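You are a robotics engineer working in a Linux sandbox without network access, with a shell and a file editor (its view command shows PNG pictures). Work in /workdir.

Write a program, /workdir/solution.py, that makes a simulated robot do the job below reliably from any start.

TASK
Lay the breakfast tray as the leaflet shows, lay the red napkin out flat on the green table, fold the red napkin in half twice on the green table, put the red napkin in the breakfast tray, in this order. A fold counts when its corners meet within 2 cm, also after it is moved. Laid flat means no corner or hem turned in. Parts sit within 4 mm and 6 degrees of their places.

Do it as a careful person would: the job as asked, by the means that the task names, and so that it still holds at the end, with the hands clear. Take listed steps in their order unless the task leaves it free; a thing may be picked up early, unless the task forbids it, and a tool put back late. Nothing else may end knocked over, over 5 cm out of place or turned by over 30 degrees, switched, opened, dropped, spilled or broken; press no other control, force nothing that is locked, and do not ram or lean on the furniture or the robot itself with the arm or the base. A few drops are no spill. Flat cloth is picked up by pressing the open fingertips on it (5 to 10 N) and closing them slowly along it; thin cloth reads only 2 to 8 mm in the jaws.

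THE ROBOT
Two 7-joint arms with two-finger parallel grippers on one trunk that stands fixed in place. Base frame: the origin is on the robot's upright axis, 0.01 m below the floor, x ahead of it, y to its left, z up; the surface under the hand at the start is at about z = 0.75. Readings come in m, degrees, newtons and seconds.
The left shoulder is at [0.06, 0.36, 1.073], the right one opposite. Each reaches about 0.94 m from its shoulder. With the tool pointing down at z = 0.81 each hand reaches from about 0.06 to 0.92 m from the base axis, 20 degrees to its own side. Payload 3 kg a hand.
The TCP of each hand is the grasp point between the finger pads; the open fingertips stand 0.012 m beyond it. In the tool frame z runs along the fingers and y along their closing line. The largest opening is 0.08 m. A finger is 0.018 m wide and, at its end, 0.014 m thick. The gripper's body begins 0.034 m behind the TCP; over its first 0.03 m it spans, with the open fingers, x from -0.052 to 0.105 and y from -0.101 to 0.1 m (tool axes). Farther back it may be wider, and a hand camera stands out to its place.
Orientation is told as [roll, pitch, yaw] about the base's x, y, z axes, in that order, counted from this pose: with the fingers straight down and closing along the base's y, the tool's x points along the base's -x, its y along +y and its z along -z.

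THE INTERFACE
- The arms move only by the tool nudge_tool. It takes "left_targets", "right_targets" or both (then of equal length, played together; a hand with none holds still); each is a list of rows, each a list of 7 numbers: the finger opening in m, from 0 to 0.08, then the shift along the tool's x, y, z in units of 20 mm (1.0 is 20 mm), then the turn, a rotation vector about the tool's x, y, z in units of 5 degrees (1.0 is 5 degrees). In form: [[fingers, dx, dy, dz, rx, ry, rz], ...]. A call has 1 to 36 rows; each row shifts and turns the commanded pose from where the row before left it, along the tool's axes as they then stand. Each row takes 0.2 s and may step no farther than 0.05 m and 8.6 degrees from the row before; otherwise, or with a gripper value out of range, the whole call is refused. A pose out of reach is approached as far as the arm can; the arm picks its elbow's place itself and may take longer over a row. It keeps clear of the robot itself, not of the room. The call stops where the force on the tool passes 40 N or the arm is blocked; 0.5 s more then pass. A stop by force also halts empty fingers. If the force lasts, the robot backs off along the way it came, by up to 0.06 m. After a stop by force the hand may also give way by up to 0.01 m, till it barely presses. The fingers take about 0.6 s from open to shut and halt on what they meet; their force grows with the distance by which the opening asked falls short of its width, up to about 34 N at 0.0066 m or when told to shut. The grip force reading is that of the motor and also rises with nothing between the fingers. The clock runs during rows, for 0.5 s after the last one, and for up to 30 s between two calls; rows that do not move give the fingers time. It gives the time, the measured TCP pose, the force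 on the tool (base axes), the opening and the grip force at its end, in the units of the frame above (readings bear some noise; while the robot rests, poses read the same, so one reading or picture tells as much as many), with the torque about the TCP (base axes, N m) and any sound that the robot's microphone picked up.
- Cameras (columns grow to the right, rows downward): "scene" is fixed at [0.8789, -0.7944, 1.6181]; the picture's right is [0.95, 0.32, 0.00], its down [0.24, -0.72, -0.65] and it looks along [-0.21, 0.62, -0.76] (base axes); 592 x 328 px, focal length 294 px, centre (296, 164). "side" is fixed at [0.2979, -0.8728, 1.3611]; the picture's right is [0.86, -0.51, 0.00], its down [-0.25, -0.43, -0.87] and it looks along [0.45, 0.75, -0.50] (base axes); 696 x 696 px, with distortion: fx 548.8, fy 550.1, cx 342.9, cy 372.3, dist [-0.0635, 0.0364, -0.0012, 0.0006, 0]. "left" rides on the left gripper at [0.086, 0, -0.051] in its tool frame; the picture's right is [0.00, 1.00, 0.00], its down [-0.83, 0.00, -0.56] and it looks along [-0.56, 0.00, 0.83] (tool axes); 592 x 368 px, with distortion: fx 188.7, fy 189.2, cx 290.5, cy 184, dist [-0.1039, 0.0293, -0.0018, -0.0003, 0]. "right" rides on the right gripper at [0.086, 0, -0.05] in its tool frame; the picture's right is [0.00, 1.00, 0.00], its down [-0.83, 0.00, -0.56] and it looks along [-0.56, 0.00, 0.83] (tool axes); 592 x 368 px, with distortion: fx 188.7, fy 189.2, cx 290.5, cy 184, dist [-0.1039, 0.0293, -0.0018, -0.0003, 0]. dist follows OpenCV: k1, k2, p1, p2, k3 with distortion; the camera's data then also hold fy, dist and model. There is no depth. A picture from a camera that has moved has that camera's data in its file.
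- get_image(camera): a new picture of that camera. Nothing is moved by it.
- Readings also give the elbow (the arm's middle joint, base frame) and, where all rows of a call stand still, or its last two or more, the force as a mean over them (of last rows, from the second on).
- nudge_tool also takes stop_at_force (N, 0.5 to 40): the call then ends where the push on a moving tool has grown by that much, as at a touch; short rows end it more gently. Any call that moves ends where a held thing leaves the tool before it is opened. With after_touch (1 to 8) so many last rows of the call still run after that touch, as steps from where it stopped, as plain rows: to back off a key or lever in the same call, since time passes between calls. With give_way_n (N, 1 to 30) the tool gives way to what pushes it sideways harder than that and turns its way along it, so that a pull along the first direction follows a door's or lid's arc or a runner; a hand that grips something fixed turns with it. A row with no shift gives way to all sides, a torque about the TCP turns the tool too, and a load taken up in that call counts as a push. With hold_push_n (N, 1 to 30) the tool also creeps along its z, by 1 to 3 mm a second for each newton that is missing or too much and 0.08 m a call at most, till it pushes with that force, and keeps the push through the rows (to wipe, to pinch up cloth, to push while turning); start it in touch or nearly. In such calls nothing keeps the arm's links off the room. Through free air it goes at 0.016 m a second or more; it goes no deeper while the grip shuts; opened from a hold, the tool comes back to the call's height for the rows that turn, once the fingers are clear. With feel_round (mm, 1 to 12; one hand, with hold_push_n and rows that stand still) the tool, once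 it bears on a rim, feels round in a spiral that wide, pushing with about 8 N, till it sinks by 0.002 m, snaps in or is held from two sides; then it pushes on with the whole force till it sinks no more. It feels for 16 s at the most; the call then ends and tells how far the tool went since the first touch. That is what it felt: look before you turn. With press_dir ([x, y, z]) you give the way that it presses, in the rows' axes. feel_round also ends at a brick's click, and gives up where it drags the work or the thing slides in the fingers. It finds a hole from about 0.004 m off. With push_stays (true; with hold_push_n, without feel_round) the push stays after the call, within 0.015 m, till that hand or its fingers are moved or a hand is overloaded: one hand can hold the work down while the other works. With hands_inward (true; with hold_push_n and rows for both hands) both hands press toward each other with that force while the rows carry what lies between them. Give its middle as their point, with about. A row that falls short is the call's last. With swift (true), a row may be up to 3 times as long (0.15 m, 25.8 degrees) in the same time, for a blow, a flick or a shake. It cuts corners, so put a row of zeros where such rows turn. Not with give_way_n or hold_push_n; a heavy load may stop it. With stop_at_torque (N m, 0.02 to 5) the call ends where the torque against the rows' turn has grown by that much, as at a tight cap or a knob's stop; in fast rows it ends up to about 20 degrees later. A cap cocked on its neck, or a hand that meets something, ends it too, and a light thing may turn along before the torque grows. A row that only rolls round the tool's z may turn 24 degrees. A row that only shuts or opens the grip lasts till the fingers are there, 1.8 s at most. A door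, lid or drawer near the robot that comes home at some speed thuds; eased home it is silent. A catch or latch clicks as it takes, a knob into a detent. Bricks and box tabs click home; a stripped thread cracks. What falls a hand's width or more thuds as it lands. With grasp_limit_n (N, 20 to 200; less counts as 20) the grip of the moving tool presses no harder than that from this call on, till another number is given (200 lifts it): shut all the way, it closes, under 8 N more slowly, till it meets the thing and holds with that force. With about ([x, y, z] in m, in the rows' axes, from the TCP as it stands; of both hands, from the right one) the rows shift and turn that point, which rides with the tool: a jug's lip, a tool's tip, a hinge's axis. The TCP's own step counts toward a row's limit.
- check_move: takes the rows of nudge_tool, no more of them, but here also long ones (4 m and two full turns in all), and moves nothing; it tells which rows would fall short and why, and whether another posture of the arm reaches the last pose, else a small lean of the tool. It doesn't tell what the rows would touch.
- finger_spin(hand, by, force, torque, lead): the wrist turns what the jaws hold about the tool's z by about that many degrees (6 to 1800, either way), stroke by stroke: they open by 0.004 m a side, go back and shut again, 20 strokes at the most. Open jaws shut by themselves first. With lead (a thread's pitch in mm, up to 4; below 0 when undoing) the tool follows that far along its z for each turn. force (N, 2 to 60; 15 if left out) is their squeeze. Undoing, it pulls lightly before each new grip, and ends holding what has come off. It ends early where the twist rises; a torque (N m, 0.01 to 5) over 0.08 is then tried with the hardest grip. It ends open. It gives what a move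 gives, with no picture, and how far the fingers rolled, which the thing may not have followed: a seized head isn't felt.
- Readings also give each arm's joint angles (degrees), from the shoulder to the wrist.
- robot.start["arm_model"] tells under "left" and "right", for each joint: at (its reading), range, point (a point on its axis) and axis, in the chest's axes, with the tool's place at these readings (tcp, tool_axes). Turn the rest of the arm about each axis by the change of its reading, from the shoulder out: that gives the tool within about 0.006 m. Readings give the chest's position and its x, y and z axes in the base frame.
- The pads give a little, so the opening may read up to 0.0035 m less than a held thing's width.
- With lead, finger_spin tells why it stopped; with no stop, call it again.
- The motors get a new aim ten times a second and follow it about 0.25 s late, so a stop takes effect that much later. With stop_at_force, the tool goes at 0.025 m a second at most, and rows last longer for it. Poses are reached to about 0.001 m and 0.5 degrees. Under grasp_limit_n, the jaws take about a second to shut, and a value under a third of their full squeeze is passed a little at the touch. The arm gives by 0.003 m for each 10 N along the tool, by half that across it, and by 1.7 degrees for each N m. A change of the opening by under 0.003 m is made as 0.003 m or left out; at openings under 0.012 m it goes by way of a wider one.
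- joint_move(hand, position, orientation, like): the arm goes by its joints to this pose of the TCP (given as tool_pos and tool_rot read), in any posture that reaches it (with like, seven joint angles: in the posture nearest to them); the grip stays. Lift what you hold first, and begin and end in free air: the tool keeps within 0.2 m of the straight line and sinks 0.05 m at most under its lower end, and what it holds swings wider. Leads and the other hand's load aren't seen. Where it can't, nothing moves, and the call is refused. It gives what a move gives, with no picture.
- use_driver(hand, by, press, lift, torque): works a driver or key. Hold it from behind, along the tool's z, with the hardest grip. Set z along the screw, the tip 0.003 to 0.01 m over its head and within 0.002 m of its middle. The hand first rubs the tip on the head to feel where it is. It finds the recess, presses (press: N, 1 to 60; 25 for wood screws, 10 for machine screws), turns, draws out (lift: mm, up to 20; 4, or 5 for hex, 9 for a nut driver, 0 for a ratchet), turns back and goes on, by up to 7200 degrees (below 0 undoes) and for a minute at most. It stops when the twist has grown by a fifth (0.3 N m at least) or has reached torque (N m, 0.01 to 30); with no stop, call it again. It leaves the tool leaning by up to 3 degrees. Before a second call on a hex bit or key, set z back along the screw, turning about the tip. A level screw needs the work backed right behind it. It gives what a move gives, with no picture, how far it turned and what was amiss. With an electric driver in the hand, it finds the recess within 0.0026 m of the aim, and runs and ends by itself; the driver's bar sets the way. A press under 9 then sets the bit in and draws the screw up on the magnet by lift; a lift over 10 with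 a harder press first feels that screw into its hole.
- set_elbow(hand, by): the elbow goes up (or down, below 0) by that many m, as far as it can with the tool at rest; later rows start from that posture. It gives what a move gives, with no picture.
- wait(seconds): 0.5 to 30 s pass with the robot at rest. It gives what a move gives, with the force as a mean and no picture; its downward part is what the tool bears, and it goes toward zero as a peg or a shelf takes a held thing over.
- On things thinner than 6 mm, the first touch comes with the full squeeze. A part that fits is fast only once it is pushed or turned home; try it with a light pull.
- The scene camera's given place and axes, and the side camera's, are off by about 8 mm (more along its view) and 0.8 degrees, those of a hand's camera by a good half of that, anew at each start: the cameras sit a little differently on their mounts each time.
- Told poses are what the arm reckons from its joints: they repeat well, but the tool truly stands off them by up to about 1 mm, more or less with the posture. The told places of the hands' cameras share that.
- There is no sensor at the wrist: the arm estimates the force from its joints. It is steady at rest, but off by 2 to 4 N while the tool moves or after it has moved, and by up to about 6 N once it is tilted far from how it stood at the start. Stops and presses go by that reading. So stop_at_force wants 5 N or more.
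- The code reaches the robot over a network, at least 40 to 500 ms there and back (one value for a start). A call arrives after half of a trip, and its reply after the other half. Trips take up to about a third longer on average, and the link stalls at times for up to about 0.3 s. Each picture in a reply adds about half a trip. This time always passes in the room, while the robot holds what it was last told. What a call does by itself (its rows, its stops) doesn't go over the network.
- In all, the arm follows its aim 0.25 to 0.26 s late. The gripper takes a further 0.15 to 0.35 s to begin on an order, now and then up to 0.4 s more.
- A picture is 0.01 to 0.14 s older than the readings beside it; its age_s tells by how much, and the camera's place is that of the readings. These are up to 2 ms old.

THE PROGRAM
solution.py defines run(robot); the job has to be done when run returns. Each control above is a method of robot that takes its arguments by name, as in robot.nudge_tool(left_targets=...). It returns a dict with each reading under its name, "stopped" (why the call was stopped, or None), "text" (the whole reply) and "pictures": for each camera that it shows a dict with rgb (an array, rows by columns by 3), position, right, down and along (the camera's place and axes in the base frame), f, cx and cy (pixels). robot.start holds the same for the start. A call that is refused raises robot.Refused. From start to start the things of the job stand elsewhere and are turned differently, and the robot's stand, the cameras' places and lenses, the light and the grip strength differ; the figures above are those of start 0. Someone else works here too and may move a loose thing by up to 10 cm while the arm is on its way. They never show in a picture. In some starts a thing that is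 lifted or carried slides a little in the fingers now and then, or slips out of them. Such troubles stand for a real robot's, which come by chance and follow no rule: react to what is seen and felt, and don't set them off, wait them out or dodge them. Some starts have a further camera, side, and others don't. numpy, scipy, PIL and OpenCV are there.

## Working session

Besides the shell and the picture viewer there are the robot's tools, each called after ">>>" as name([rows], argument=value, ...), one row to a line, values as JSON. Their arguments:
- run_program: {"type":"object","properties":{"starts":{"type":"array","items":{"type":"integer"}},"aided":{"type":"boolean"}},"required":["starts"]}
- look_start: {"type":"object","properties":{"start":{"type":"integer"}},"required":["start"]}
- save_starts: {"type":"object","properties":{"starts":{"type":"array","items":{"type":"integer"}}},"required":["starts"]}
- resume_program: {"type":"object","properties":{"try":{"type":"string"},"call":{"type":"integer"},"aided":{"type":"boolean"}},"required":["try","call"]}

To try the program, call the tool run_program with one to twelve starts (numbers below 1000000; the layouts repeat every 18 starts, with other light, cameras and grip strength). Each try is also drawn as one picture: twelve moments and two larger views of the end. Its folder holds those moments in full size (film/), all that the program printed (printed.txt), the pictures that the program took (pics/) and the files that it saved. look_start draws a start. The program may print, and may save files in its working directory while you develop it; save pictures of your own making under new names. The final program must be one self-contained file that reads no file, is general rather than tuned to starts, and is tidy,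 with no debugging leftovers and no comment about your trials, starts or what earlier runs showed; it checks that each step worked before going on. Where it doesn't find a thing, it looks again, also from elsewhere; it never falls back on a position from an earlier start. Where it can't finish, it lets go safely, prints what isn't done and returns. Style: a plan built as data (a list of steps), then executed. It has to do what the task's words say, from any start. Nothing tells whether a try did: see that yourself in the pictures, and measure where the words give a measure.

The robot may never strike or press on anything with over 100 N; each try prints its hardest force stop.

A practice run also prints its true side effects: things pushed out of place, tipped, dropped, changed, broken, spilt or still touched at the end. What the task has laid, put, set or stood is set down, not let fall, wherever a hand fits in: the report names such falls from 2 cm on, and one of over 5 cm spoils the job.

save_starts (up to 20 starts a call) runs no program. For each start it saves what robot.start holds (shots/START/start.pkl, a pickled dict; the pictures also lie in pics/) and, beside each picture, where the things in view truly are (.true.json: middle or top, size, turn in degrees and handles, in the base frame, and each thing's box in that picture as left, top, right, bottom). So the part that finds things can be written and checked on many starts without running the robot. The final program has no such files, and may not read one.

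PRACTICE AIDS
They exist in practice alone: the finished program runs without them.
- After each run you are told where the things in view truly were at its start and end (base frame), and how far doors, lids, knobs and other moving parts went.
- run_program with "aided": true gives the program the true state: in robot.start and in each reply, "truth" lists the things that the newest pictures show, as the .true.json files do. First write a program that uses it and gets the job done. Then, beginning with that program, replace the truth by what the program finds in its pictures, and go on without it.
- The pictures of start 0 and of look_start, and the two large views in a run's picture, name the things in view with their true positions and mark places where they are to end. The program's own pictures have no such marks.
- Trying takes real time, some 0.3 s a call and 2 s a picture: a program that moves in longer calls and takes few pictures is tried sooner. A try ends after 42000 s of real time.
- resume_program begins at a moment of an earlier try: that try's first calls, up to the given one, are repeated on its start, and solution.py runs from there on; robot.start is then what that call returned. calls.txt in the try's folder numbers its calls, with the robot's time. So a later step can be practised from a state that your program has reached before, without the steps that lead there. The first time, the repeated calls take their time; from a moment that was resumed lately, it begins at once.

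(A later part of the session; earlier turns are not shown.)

View /workdir/pics/a.png

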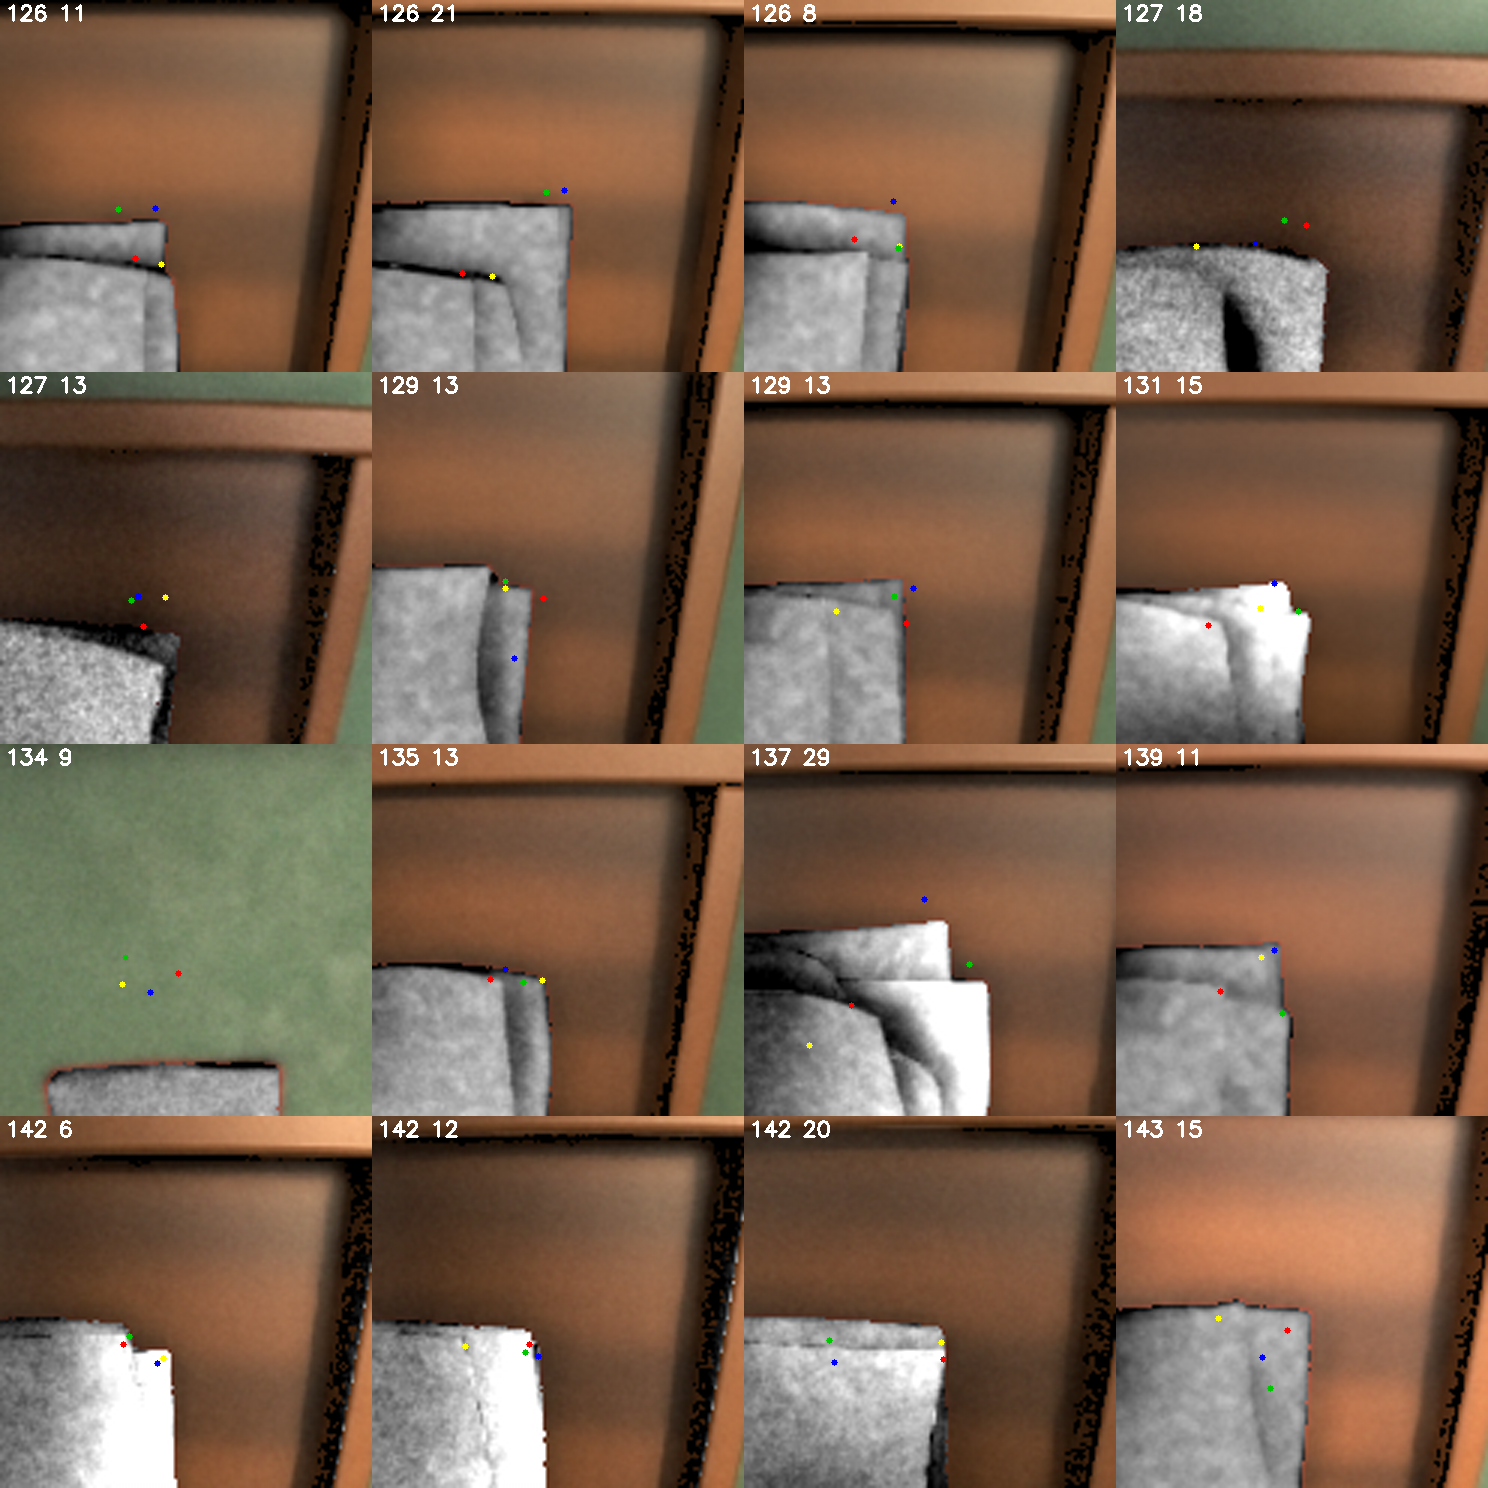

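```bash
cd /workdir && cat src/30_view.py; grep -n -B6 "CLOSE" runs/153_start134/log.txt | cut -c1-250
```

```text
# ---------------------------------------------------------------- pictures

class Mount:
    """Where a hand's camera is said to sit in the tool's frame, and how far off that it is."""

    def __init__(self, told):
        self.told, self.error = told, np.zeros(6)


def camera_frame(picture):
    axes = np.array([picture["right"], picture["down"], picture["along"]], float).T
    return frame(Rotation.from_matrix(axes).as_matrix(), picture["position"])


def sample(image, pixels):
    """The image's values at these (column, row) places, interpolated."""
    flat = np.clip(pixels, -9, 9999).astype(np.float32).reshape(-1, 2)
    grid = np.resize(flat, (len(flat) // 512 + 1, 512, 2))
    values = cv2.remap(image, grid, None, cv2.INTER_LINEAR, borderMode=cv2.BORDER_REPLICATE)
    return values.reshape(-1, *image.shape[2:])[:len(flat)].reshape(pixels.shape[:-1] + image.shape[2:])


class View:
    """One picture with its camera, its edges and its colours."""

    def __init__(self, picture, mount=None, gap=OPEN):
        self.rgb = np.asarray(picture["rgb"], np.float32)
        self.told, self.mount, self.gap = camera_frame(picture), mount, gap
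        self.focal = np.array([picture["f"], picture.get("fy", picture["f"])], float)
        self.centre = np.array([picture["cx"], picture["cy"]], float) - 0.5
        self.dist = np.array(picture.get("dist", np.zeros(5)), float)
        self.find_colours()
        self.settle()

    @cached_property
    def slopes(self):
        r, g, b = cv2.split(np.log(cv2.GaussianBlur(self.rgb, (0, 0), 0.8) + 15))
        tones = cv2.merge([(r + g + b) / 3, 2 * (r - g), 2 * (b - g)])
        return [cv2.Sobel(tones, cv2.CV_32F, dx, 1 - dx, scale=0.125) for dx in (1, 0)]

    def find_colours(self):
        """A mask for each colour. Tints are counted from the table's green, which takes out the cast."""
        r, g, b = cv2.split(np.log(cv2.GaussianBlur(self.rgb, (0, 0), 0.7) + 4))
        table = (g - r > 0.1) & (g - b > 0.15)
        usual = [np.median(c[table]) for c in (r - g, b - g)] if table.sum() > 500 else [-0.24, -0.3]
        red, blue = r - g - np.float32(usual[0]), b - g - np.float32(usual[1])
        green = (red < 0.2) & (abs(blue) < 0.19) & (red + blue < 0.28) & (r < np.log(235))
        levels = np.clip(100 + 500 * red * green, 0, 255).astype(np.uint8)
        redder = red - (cv2.medianBlur(levels, 61) - 100.0) / 500 > 0.09
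        cloth = (red > 0.5) & (blue > 0.14 - 0.6 * np.maximum(red - 0.8, 0))
        masks = {"green": green, "red": cloth,
                 "foreign": (redder | ~green) & ~cloth,
                 "blue": (blue > 0.15) & (red < blue - 0.05),
                 "gold": (red > 0.2) & (blue < -0.4),
                 "wood": (red > 0.45) & (blue < 0.14) & ~cloth,
                 "white": redder & (red < 0.6) & (blue > -0.15) & (blue < red + 0.05) | (g > np.log(250))}
        self.masks = {name: mask * np.uint8(255) for name, mask in masks.items()}

    def settle(self):
        """Take up the mount's present error: place the camera and mask the hand in its picture."""
        self.frame = self.told
        self.clear = np.zeros(self.rgb.shape[:2], np.float32)
        self.clear[3:-3, 3:-3] = 1
        if self.mount:
            self.frame = self.told @ shifted(np.eye(4), self.mount.error)
            self.tool = self.told @ inverse(self.mount.told)
            half = self.gap / 2
            pad = box((-0.0095, 0.0095), (half, half + 0.014), (-0.007, FINGERTIP))
            shank = np.vstack([box((-0.01, 0.01), (half + 0.008, half + 0.016), (-0.007, -0.005)),
                               box((-0.011, 0.011), (half + 0.004, half + 0.028), (-0.04, -0.028))])
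            shapes = [points * [1, side, 1] for points in (pad, shank) for side in (1, -1)]
            shapes += [box((-0.014, 0.014), (y, y + 0.02), (-0.06, -0.034)) for y in np.arange(-0.11, 0.1, 0.02)]
            for points in shapes:
                self.ignore(placed(self.tool, points))
        self.eye = self.frame[:3, 3]

    def ignore(self, points):
        """Mask what lies behind the convex thing that these points span."""
        hull = cv2.convexHull(np.round(self.project(points)).astype(np.int32))
        cv2.fillConvexPoly(self.clear, hull, 0)
        cv2.polylines(self.clear, [hull], True, 0, 4)

    def pixels(self, points):
        """Where points given in the camera's own frame show."""
        depth = np.maximum(points[..., 2], 1e-3)
        x, y = points[..., 0] / depth, points[..., 1] / depth
        k1, k2, p1, p2, k3 = self.dist
        r = np.minimum(x * x + y * y, 9.0)
        scale = 1 + r * (k1 + r * (k2 + r * k3))
        return np.stack([x * scale + 2 * p1 * x * y + p2 * (r + 2 * x * x),
                         y * scale + 2 * p2 * x * y + p1 * (r + 2 * y * y)], -1) * self.focal + self.centre

    def project(self, points):
        return self.pixels(placed(inverse(self.frame), points))

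    def shows(self, pixels):
        return sample(self.clear, pixels) > 0.99

    def colours(self, points):
        """For each colour, which of the points show in it; under "seen", which show at all."""
        pixels = self.project(points)
        seen = self.shows(pixels)
        return {"seen": seen, **{name: seen & (sample(mask, pixels) > 127) for name, mask in self.masks.items()}}

    def trace(self, points, tangents):
        """Pixels and outward normals of an outline given in the camera's frame."""
        pixels = self.pixels(points)
        along = unit(self.pixels(points + 0.0005 * tangents) - pixels)
        return pixels, np.stack([-along[..., 1], along[..., 0]], -1)

    def support(self, shape, where, shifts=np.zeros((1, 3))):
        """How much of the shape's outline lies on edges, and how much of it shows, for each shift."""
        outline = shape(placed(inverse(where), self.eye))
        to_camera = inverse(self.frame)
        points = placed(to_camera, placed(where, outline.points) + shifts[:, None])
        pixels, out = self.trace(points, outline.tangents @ (to_camera @ where)[:3, :3].T)
        gx, gy = (sample(slope, pixels) for slope in self.slopes)
        across = norm(gx * out[..., :1] + gy * out[..., 1:])
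        along = norm(gx * out[..., 1:] - gy * out[..., :1])
        shown = self.shows(pixels) & (sample(self.masks["red"], pixels - 2.5 * out) < 128)
        strength = np.maximum(across - 2 * along, 0) / (across + 0.04)
        return (strength * shown).mean(axis=1), shown.mean(axis=1)

    def match(self, outline, to_camera, reach):
        """The strongest edge within reach pixels of each outline point: place, normal and weight."""
        pixels, out = self.trace(placed(to_camera, outline.points), outline.tangents @ to_camera[:3, :3].T)
        steps = np.arange(-reach - 3, reach + 3.01, 0.5)
        line = pixels[:, None] + out[:, None] * steps[:, None]
        sideways = out[:, None, ::-1] * [1, -1]
        profile = np.mean([sample(self.rgb, line + k * sideways) for k in (-1.5, -0.5, 0.5, 1.5)], axis=0)
        slope, relative = (2 * ndimage.gaussian_filter1d(p, 1.5, axis=1, order=1)[:, 5:-5]
                           for p in (profile, 80 * np.log(profile + 25)))
        strength = np.where(outline.cues.any(axis=1)[:, None], np.sum(slope * outline.cues[:, None], -1),
                            norm(relative))
        rows, k = np.arange(len(pixels)), strength[:, 1:-1].argmax(axis=1) + 1
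        before, peak, after = (strength[rows, k + i] for i in (-1, 0, 1))
        found = (peak > np.maximum(before, after)) & (peak > 1.5)
        offset = steps[5:-5][k] + found * 0.25 * (before - after) / np.minimum(before - 2 * peak + after, -1e-6)
        return pixels + out * offset[:, None], out, found * np.minimum(peak / 6, 1)


def support(views, shape, where, shifts=np.zeros((1, 3))):
    """The share of the shape's outline that lies on edges in these views, for each shift."""
    on_edges, shown = np.sum([view.support(shape, where, shifts) for view in views], axis=0)
    return on_edges / np.maximum(shown, 0.6)


def fit(terms, spread, reaches):
    """The numbers, each about its spread from zero, that bring outlines onto the pictures' edges.

    A term is (view, shape, to_camera), where to_camera(numbers) is the shape's frame in the camera's.
    """
    spread = np.asarray(spread, float)
    numbers = np.zeros(len(spread))
    for reach in reaches:
        matches = []
        for view, shape, to_camera in terms:
            where = to_camera(numbers * spread)
            outline = shape(inverse(where)[:3, 3])
            edges, out, weight = view.match(outline, where, reach)
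            use = (weight > 0) & (view.shows(edges) | (shape is pad_outline))
            matches.append((view, to_camera, outline.points[use], edges[use], out[use] * weight[use, None]))
        soft = max(reach / 6, 0.5)

        def misses(x):
            miss = np.concatenate([np.sum((view.pixels(placed(to_camera(x * spread), points)) - edges) * out, 1)
                                   for view, to_camera, points, edges, out in matches])
            return np.r_[np.sign(miss) * soft * np.sqrt(np.log1p((miss / soft) ** 2)), x]

        numbers = least_squares(misses, numbers, ftol=1e-4, xtol=1e-4, max_nfev=15).x
    return numbers * spread


def refined(views, shape, where, spread, reaches=(3, 2)):
    """The frame near where in which the shape fits the views best."""
    terms = [(view, shape, lambda x, back=inverse(view.frame): back @ shifted(where, x)) for view in views]
    return shifted(where, fit(terms, spread, reaches))


140-[492 1017s] sheet [199 179 171 192] 5 ([[-171, -182, 37], [-177, -189, 35], [-173, -185, 28], [-179, -186, 35]], 0.25, 37)
141-[492 1017s] packet_frame ('PACKET', [10, 10, 10, 9, 4, 9])
142-[499 1034s] slide_packet ('T6', [[-131, -1, 11], [-123, -6, 11], [-125, -1, 7], [-127, -8, 10]], [9, 8, 9, 6, 4, 8])
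143-[501 1037s] sheet [186 189 177 181] 4 ([[-274, -234, 11], [-272, -243, 11], [-270, -239, 7], [-276, -242, 10]], 0.25, 35)
144-[501 1037s] packet_frame ('PACKET', [9, 8, 9, 6, 4, 8])
145-[501 1037s] T5 CHECK 2 True [189 177 181 186] 4 [5 1 1 2] [[75, -331], [83, -520], [260, -514], [261, -334]] [9, 8, 9, 6, 4, 8]
146:[503 1041s] CLOSE
```

```bash
cd /workdir && wc -l src/*.py && cat src/92_fold.py
```

```text
   135 src/10_base.py
   134 src/20_shapes.py
   179 src/30_view.py
   179 src/40_world.py
   204 src/50_arms.py
   190 src/60_bench.py
   336 src/70_parts.py
   152 src/80_cloth.py
   271 src/85_lift.py
   308 src/90_napkin.py
   218 src/92_fold.py
    79 src/93_tray.py
    62 src/95_plan.py
  2447 total
# ---------------------------------------------------------------- folding the napkin

# The napkin is folded away from the robot, by an end that hangs over the table's near edge.
# A fold has a width, the least that the jaws read on its layers, for each hand whether it takes a loose corner,
# and an allowance, ahead and to the left, by which the upper half will creep back.
Fold = namedtuple("Fold", "width reads loose allowance")
FIRST_FOLD = Fold(NAPKIN, 0.001, np.array([1, 1]), np.array([0.004, 0, 0]))
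SECOND_FOLD = Fold(NAPKIN / 2, 0.00195, np.array([1, 0]), np.array([0.001, 0.003, 0]))
CORNER_INSET, LOOSE_GAP = 0.02, 0.016
# The bites to try in turn: how far the end hangs over, how much farther in a loose corner is taken,
# and the most that the jaws may read.
Bite = namedtuple("Bite", "overhang inward reads")
BITES = [Bite(0.021, 0.0, 0.0029), Bite(0.015, 0.01, 0.0029), Bite(0.021, 0.018, 0.0029), Bite(0.026, 0.01, 0.016)]
# The lower fingertip scoops the hanging end up while the fingers shut. Each line tells where that tip is,
# ahead of the table's edge and above it, how far the fingers tilt ahead, their opening, and the rows to get there.
SCOOP = np.array([[-0.030, 0.020, 35, OPEN, 5],
                  [-0.028, -0.016, 35, OPEN, 5],
                  [-0.004, -0.028, 35, OPEN, 7],
                  [-0.010, -0.014, 35, OPEN, 3],
                  [-0.008, 0.004, 40, OPEN, 4],
                  [-0.008, 0.006, 35, 0.03, 10],
                  [-0.002, 0.014, 30, 0.014, 6],
                  [0.008, 0.022, 25, 0.0, 6]])
# Joint angles like those from which an arm scoops: close to its shoulder, and farther off.
TUCKED_IN, SPREAD_WIDE = [10, 10, 20, 155, -60, 40], [-45, 50, 85, 150, -95, 65]
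# A point on the upper front edge of the robot's own platform.
PLATFORM_EDGE = np.array([0.165, 0, 0.744])
PALM_EDGES = box((-0.019, 0.019), (-0.104, 0.104), (-0.09, -0.034), 0.008)


def napkin_frame(bench, sheet, length, width, tolerance):
    """The frame under the middle of a napkin that ought to have this size, and its quadrangle."""
    quadrangle = sheet.quadrangle(bench.facing)
    if max(quadrangle.stray, *abs(quadrangle.sides - [length, width] * 2)) > tolerance:
        raise Undone("the napkin has lost its shape")
    corners = quadrangle.corners
    bench.napkin, bench.facing = at_height(corners.mean(axis=0), bench.top), bearing([1, -1, -1, 1] @ corners)
    return level_frame(bench.napkin, bench.facing), quadrangle


def folding_place(bench, fold):
    """A frame on the table's near edge, as squarely before the robot as the things on the table allow."""
    def cost(edge):
        cloth = placed(edge, box((0.02, NAPKIN), (-fold.width / 2, fold.width / 2), (0, 0), 0.02))
        hands = [edge @ tool_frame(pose([ahead, side * (fold.width / 2 - CORNER_INSET), 0.024], -90 * side))
                 for ahead, side in product((0.25, 0.28, 0.31), (1, -1))]
        lacking = [0.045 - bench.chart.read(off_things, cloth).min(),
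                   0.015 - min(bench.clearance(placed(tool, HAND_BODY), 2) for tool in hands)]
        return abs(placed(edge, [0.1, 0, 0])[1]) + 20 * np.maximum(lacking, 0).sum()

    off_things = bench.chart.distance_to(bench.fixed > 0)
    return min((bench.table @ level_frame([-bench.table_half[0], along, 0]) for along in np.arange(-0.3, 0.3, 0.005)),
               key=cost)


def bring_to_edge(bench, fold, overhang, insets):
    """Slide the napkin till one end hangs over the table's edge; gives where to take that end, and the far corners.

    The end is measured while it still lies on the table, and later known by the far corners.
    """
    edge, lengths = folding_place(bench, fold), None
    roomy = folding_place(bench, FIRST_FOLD) @ level_frame([NAPKIN / 2 + 0.04, 0, 0])
    for _ in range(8):
        sheet = look_at_napkin(bench)
        middle, (corners, _, tips, *_) = napkin_frame(bench, sheet, NAPKIN - overhang / 2, fold.width, 0.032)
        far, turn = corners[[0, 3]], bearing((inverse(middle) @ edge)[:, 0])
        if bench.within_edges(corners).min() > 0.008:
            near = tips[1:3] + (insets[:, None] - 0.003) * unit(tips[2:0:-1] - tips[1:3])
            lengths = (sheet.edge[cdist(near, sheet.edge).argmin(axis=1)] - far) @ middle[:3, :3]
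        motions = [roomy @ level_frame([abs(left) / 1000, 0, 0], -left) @ inverse(middle)
                   for left in np.array([0, 0.45, 0.7, 1]) * turn if abs(turn - left) < 55]
        if lengths is not None and abs(turn) < 25:
            near = far + lengths @ middle[:3, :3].T
            if abs(placed(inverse(edge), near)[:, 0] + overhang).max() < 0.005:
                return near, far
            end = level_frame(at_height(near.mean(axis=0), bench.top), bearing(near[0] - near[1]) - 90)
            motions.insert(0, edge @ level_frame([-overhang - 0.002, 0, 0]) @ inverse(end))
        if not any(slide_on_table(bench, sheet, motion) for motion in motions):
            break
    shake_out(bench, look_at_napkin(bench))
    raise Undone("the napkin can't be slid to the table's edge")


class Flip:
    """The way of one hand that takes a corner at the table's edge and turns it over onto a far one.

    Its camera is on the outer side. Far from its shoulder, the fingers tilt ahead.
    """

    def __init__(self, arms, hand, edge, fold, near, far, inset, lean):
        self.arms, self.hand, self.side, self.far, self.lean = arms, hand, SIDE[hand], far, lean
        ahead, along, _ = placed(inverse(edge), near)
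        self.to_corner = [-ahead, self.side * (inset - 0.002), 0] - fold.allowance
        self.site = edge @ level_frame([0, along, 0])

    def fingers_at(self, tip, tilt, gap=0.0):
        """The pose in which the fingers tilt ahead and the lower one ends at this offset from the site."""
        tip, ahead = placed(self.site, tip), self.site[:3, 0]
        tilt = max(tilt, np.interp(norm(self.arms.outward(self.hand, tip)), (0.78, 0.88), (0, 24)))
        p = tipped(pose(tip, bearing(ahead) - 90 * self.side, self.lean), ahead, tilt)
        return np.r_[placed(tool_frame(p), [0, self.side * gap / 2, -FINGERTIP]), p[3:]]

    def scooping(self, ahead, above, tilt, gap):
        """The pose for a moment of the scoop: less tilted to clear the platform, less deep to clear the table."""
        for tilt in np.arange(tilt, 0, -0.5):
            p = self.fingers_at([ahead, 0, max(above, 0.006 - gap * np.sin(np.radians(tilt)))], tilt, gap)
            beyond, _, over = (placed(tool_frame(p), PALM_EDGES) - PLATFORM_EDGE).T
            if (over + 2.5 * np.maximum(beyond, 0)).min() > 0:
                break
        return p

    def carrying(self, share):
        """The pose after this share of an arc that is flat enough to leave the lower half where it lies."""
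        start = np.array([SCOOP[-1, 0], 0, SCOOP[-1, 1]])
        end = at_height(placed(inverse(self.site), self.far) - self.to_corner, 0.012)
        tip = start + (end - start) * (0.6 * share + 0.2 * (1 - np.cos(np.pi * share)))
        rise = 0.133 * (0.6 * (1 - abs(2 * share - 1)) + 0.4 * np.sin(np.pi * share))
        return self.fingers_at(tip + rise * UP, np.interp(share, (0, 0.35), (SCOOP[-1, 2], 0)))

    def parting(self):
        """Going on to this pose, the opened fingers lay the corner down, while the palm stays back."""
        tip = placed(inverse(self.site) @ tool_frame(self.carrying(1)), FINGERTIP * UP)
        return self.fingers_at(tip + [0.035, 0, 0.004], 18, LOOSE_GAP)


def plan_flips(bench, fold, bite):
    """A flip for each hand. Close to its shoulder a hand leans inward, as far as the other one leaves room."""
    arms, edge, insets = bench.arms, folding_place(bench, fold), CORNER_INSET + bite.inward * fold.loose
    near, far = bring_to_edge(bench, fold, bite.overhang, insets)
    leans = np.interp([norm(arms.outward(hand, point)) for hand, point in zip(HANDS, near)], (0.24, 0.4), (30, 0))
    leans -= max(leans.sum() - np.degrees((norm(near[0] - near[1]) - 0.135) / 0.265), 0) / 2
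    return {hand: Flip(arms, hand, edge, fold, *details) for hand, *details in zip(HANDS, near, far, insets, leans)}


def scoop(arms, flips, lines):
    for start, end in zip(lines, lines[1:]):
        moments = np.linspace(start[:4], end[:4], int(end[4]) + 1)[1:]
        arms.glide({hand: [flip.scooping(*moment) for moment in moments] for hand, flip in flips.items()}, end[3])


def take_by_end(bench, fold):
    """Take the napkin's near end by its two faces where it hangs over the table's edge; gives the flips."""
    arms = bench.arms
    for bite in BITES:
        flips = plan_flips(bench, fold, bite)
        above = {hand: [flip.fingers_at([0.06, 0.02 * flip.side, 0.13], 15, OPEN)] for hand, flip in flips.items()}
        arms.move(above)
        for hand, flip in flips.items():
            arms.swing(hand, arms.aim[hand], SPREAD_WIDE if norm(arms.outward(hand, flip.site[:, 3])) > 0.35 else TUCKED_IN)
        arms.move({hand: [flip.scooping(*SCOOP[0, :4])] for hand, flip in flips.items()}, 0.12)
        scoop(arms, flips, SCOOP)
        if all(fold.reads < arms.opening(hand) < bite.reads for hand in HANDS):
            return flips
        scoop(arms, flips, SCOOP[[-1, 5, 4, 0]])
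        arms.move(above)
    shake_out(bench, look_at_napkin(bench))
    raise Undone("the fingers did not catch the hem neatly")


def fold_napkin(bench, fold):
    """Take the near corners and lay them on the far ones, which are looked at once more on the way."""
    def carry(shares):
        arms.move({hand: [flip.carrying(share) for share in shares] for hand, flip in flips.items()}, 0.08)

    arms, flips = bench.arms, take_by_end(bench, fold)
    carry(np.linspace(0, 0.75, 12)[1:])
    for flip, corner in product(flips.values(), Sheet(bench, [arms.look(hand) for hand in HANDS]).corners):
        if corner.squareness > SQUARE_ENOUGH and norm(corner.point - flip.far) < 0.03:
            flip.far = corner.point
    carry(np.linspace(0.75, 1, 5)[1:])
    held = all(arms.opening(hand) > fold.reads for hand in HANDS)
    arms.jaws(dict.fromkeys(HANDS, LOOSE_GAP), 5, slides={hand: side * LOOSE_GAP / 2 for hand, side in SIDE.items()})
    arms.move({hand: [flip.parting()] for hand, flip in flips.items()}, 0.04)
    bench.napkin, bench.facing = bench.napkin + NAPKIN / 4 * bench.table[:3, 0], bench.facing - 90
    if not held:
        raise Undone("the napkin slipped from the fingers")


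def judge_fold(bench, sheet, fold):
    """Where corners do not meet, one layer stands out, and the outline is larger than half of what it was."""
    _, sides, _, stray, bluntness = sheet.quadrangle(bench.facing + 90)
    excess = (sides - [NAPKIN / 2, fold.width] * 2) / np.sqrt([1, 2 * fold.width / NAPKIN] * 2)
    if abs(excess).max() > 0.0105 or max(stray, *bluntness) > 0.013:
        raise Undone("the fold is askew")


def smooth_corners(bench, sheet, fold):
    """Stroke the loose corners outward, just clear of the cloth, and press them flat.

    Gives how much thicker they feel than the cloth farther in: a corner that is turned in adds a layer.
    """
    def stroke(*stations):
        arms.follow({hand: [p + np.r_[ahead * outward[hand] + above * UP, 0, 0, 0] for ahead, above in stations]
                     for hand, p in pressed.items()}, 0.04)

    arms, corners = bench.arms, dict(zip(HANDS[:sum(fold.loose)], sheet.quadrangle(bench.facing + 90).corners[::3]))
    outward = {hand: heading(bench.facing + 90 + 45 * SIDE[hand]) for hand in corners}
    starts = {hand: at_height(corner - 0.075 * outward[hand], bench.top + FINGERTIP) for hand, corner in corners.items()}
    press = Lift(bench, {hand: Pinch(bench.reaching(hand, start, bench.facing + 90 - 90 * SIDE[hand]), 0.0)
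                         for hand, start in starts.items()}, 0)
    press.get_ready(ELBOW_OUT)
    press.approach()
    press.bear_down()
    pressed = {hand: arms.measured(hand) for hand in corners}
    press.rise(0.01)
    arms.aim.update({hand: arms.measured(hand) for hand in corners})
    stroke((0.015, 0.004), (0.08, 0.004), (0.08, 0.015), (0.054, 0.015), (0.054, 0.002))
    press.bear_down()
    thicker = [arms.measured(hand)[2] - p[2] for hand, p in pressed.items()]
    press.rise()
    return thicker


def check_fold(bench, fold):
    smooth_corners(bench, look_at_napkin(bench), fold)
    judge_fold(bench, look_at_napkin(bench), fold)
```

```bash
cd /workdir && cat src/93_tray.py src/95_plan.py
```

```text
# ---------------------------------------------------------------- putting the napkin in the tray

PACKET_REACH = 0.13
TIP_LENGTH = 0.021


def packet_frame(bench, sheet):
    """The twice folded napkin's frame: under its middle, x toward the tip in which the creases meet."""
    return napkin_frame(bench, sheet, NAPKIN / 2, NAPKIN / 2, 0.04)[0] @ level_frame([0, 0, 0], -45)


def look_down(bench, where):
    """Look straight down on this frame with the right hand's camera."""
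    yaw = bearing(bench.tray[:, 0]) + 45
    bench.arms.gap["right"] = OPEN
    bench.send("right", pose(at_height(where[:3, 3], bench.top + 0.2) + 0.055 * heading(yaw), yaw, 20))
    return [bench.arms.look("right")]


def slide_packet(bench, packet, *goals):
    """Press on the middle of the folded napkin, which holds its layers together, and slide it through these frames."""
    def comfort(hand):
        stretches = [norm(bench.arms.outward(hand, where[:3, 3])) for where in (packet, *goals)]
        return min(min(stretches) - EASY_RANGE[0], EASY_RANGE[1] - max(stretches), 0.05) - 0.03 * SIDE[hand]

    hand, turn = max(HANDS, key=comfort), bearing((goals[-1] @ inverse(packet))[:, 0])
    press = Lift(bench, {hand: Pinch(pose(packet[:3, 3] + UP * FINGERTIP, MIDDLE_YAW[hand] - turn / 2), OPEN)}, 0)
    press.get_ready(ELBOW_OUT)
    press.press_and_slide({hand: [goal @ inverse(packet) for goal in goals]})
    bench.napkin, bench.facing = goals[-1][:3, 3], bench.facing + turn


def draw_over_rim(bench, sheet, entered):
    """Take the folded napkin's tip, where all layers hang together, from both sides and draw it low into the tray."""
    way = bearing(entered[:, 0])
    edge = placed(inverse(entered), sheet.edge)
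    along = edge[:, 0].max() - TIP_LENGTH
    across = edge[edge[:, 0] > along - 0.01, 1]
    site = at_height(placed(entered, [along, (across.min() + across.max()) / 2, 0]), bench.top + FINGERTIP)
    lift = Lift(bench, {"right": Pinch(pose(site, way + 180), OPEN)}, way)
    lift.get_ready(ELBOW_OUT)
    lift.take(Lift.nip)
    end = np.r_[placed(entered, [PACKET_REACH - TIP_LENGTH - 0.005, 0, 0])[:2], TRAY_FLOOR + 0.022, way]
    left = norm((end - lift.place)[:2])
    lift.lead(behind(lift.place, 0, 0.04), behind(end, 0.8 * left, 0.065), behind(end, 0.45 * left, 0.065),
              behind(end, 0.15 * left, 0.045), end, speed=0.05)
    lift.check()
    bench.arms.jaws({"right": OPEN}, 4)
    lift.rise()


def by_the_bed(bench, inward=0.0, aside=0.0, turn=0.0):
    """A frame near the middle of the tray's bed; its x points the way that the napkin comes in."""
    return bench.tray @ level_frame([TRAY_BED[0], 0, 0], -90) @ level_frame([inward, aside, 0], turn)


def put_napkin_in_tray(bench):
    """Slide the folded napkin up to the tray, draw it in tip first and turn it square, so that no layer hangs free."""
    packet = packet_frame(bench, look_at_napkin(bench))
    bench.follow_tray(look_down(bench, by_the_bed(bench)))
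    progress = (inverse(by_the_bed(bench)) @ packet)[0, 3]
    if progress < -TRAY_HALF[1] - NAPKIN / 4:
        waiting = by_the_bed(bench, -TRAY_HALF[1] - 0.04 - PACKET_REACH, -0.01)
        slide_packet(bench, packet, waiting)
        packet = waiting
    if progress < -0.04:
        draw_over_rim(bench, Sheet(bench, look_down(bench, packet)), by_the_bed(bench, -0.01, -0.01))
    for _ in range(3):
        sheet = Sheet(bench, look_down(bench, by_the_bed(bench)), TRAY_FLOOR)
        bench.follow_tray(sheet.views)
        packet = packet_frame(bench, sheet)
        if abs(placed(inverse(by_the_bed(bench)), sheet.edge)[:, :2]).max() < TRAY_HALF[1]:
            return judge_fold(bench, sheet, SECOND_FOLD)
        goal = by_the_bed(bench, turn=45)
        turn = bearing((goal @ inverse(packet))[:, 0])
        slide_packet(bench, packet, packet @ level_frame([0, 0, 0], 0.7 * turn), goal)
    raise Undone("the napkin does not lie within the tray")


# ---------------------------------------------------------------- the plan

Step = namedtuple("Step", "name action arguments attempts")

PLAN = [
    Step("find the table and the tray", Bench.get_bearings, (), 3),
    Step("stand the juice glass in the tray", lay_part, (GLASS, 0), 10),
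    Step("stand the egg cup in the tray", lay_part, (CUP, 1), 10),
    Step("stand the honey jar in the tray", lay_part, (JAR, 2), 10),
    Step("stand the salt shaker in the tray", lay_part, (SHAKER, 3), 10),
    Step("set the egg in its cup", lay_part, (EGG, CUP), 10),
    Step("chart the cleared table", Bench.survey, (STANDPOINTS[0],), 3),
    Step("lay the napkin out flat", spread_napkin, (), 100),
    Step("fold the napkin in half", fold_napkin, (FIRST_FOLD,), 30),
    Step("check the first fold", check_fold, (FIRST_FOLD,), 30),
    Step("fold the napkin in half again", fold_napkin, (SECOND_FOLD,), 40),
    Step("check the second fold", check_fold, (SECOND_FOLD,), 30),
    Step("put the napkin in the tray", put_napkin_in_tray, (), 20),
]
PATIENCE = 14000


def free_hands(bench):
    """Set down whatever the hands still hold, open them and raise them clear."""
    arms = bench.arms
    if bench.table is None:
        return
    arms.rest(1.0)
    holding = [hand for hand in HANDS if arms.gap[hand] == 0 and arms.opening(hand) > 0.001]
    if holding and bench.napkin is not None:
        middle = np.mean([arms.aim[hand][:3] for hand in holding], axis=0)
        if middle[2] > bench.top + OVER_THINGS:
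            arms.follow({hand: [arms.aim[hand] + np.r_[(bench.napkin - middle)[:2], 0, 0, 0, 0]] for hand in holding}, 0.1)
    if holding:
        arms.follow({hand: [at_height(arms.aim[hand], min(arms.aim[hand][2], bench.top + 0.04))] for hand in holding},
                    0.025, stop_at_force=8)
    shut = [hand for hand in HANDS if arms.gap[hand] <= LOOSE_GAP]
    if shut:
        arms.jaws({hand: min(arms.opening(hand) + 0.025, OPEN) for hand in shut}, 3)
    arms.follow({hand: [bench.aloft(hand, arms.aim[hand], OVER_THINGS)] for hand in HANDS}, 0.1)


def run(robot):
    bench = Bench(robot)
    attempts, current = [0] * len(PLAN), 0
    while current < len(PLAN) and attempts[current] < PLAN[current].attempts and bench.arms.state["time_s"] < PATIENCE:
        step = PLAN[current]
        attempts[current] += 1
        try:
            step.action(bench, *step.arguments)
            current += 1
        except (Setback, robot.Refused) as trouble:
            print(f"{step.name}: {trouble}")
            free_hands(bench)
            if isinstance(trouble, Blocked) and bench.heights is not None:
                bench.untangle()
            if isinstance(trouble, Undone):
                current = [step.action for step in PLAN].index(spread_napkin)
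    if bench.table is not None:
        bench.arms.follow({hand: bench.route(hand, bench.parked(hand), OVER_THINGS) for hand in HANDS}, 0.24)
    for step in PLAN[current:]:
        print("not done:", step.name)
```

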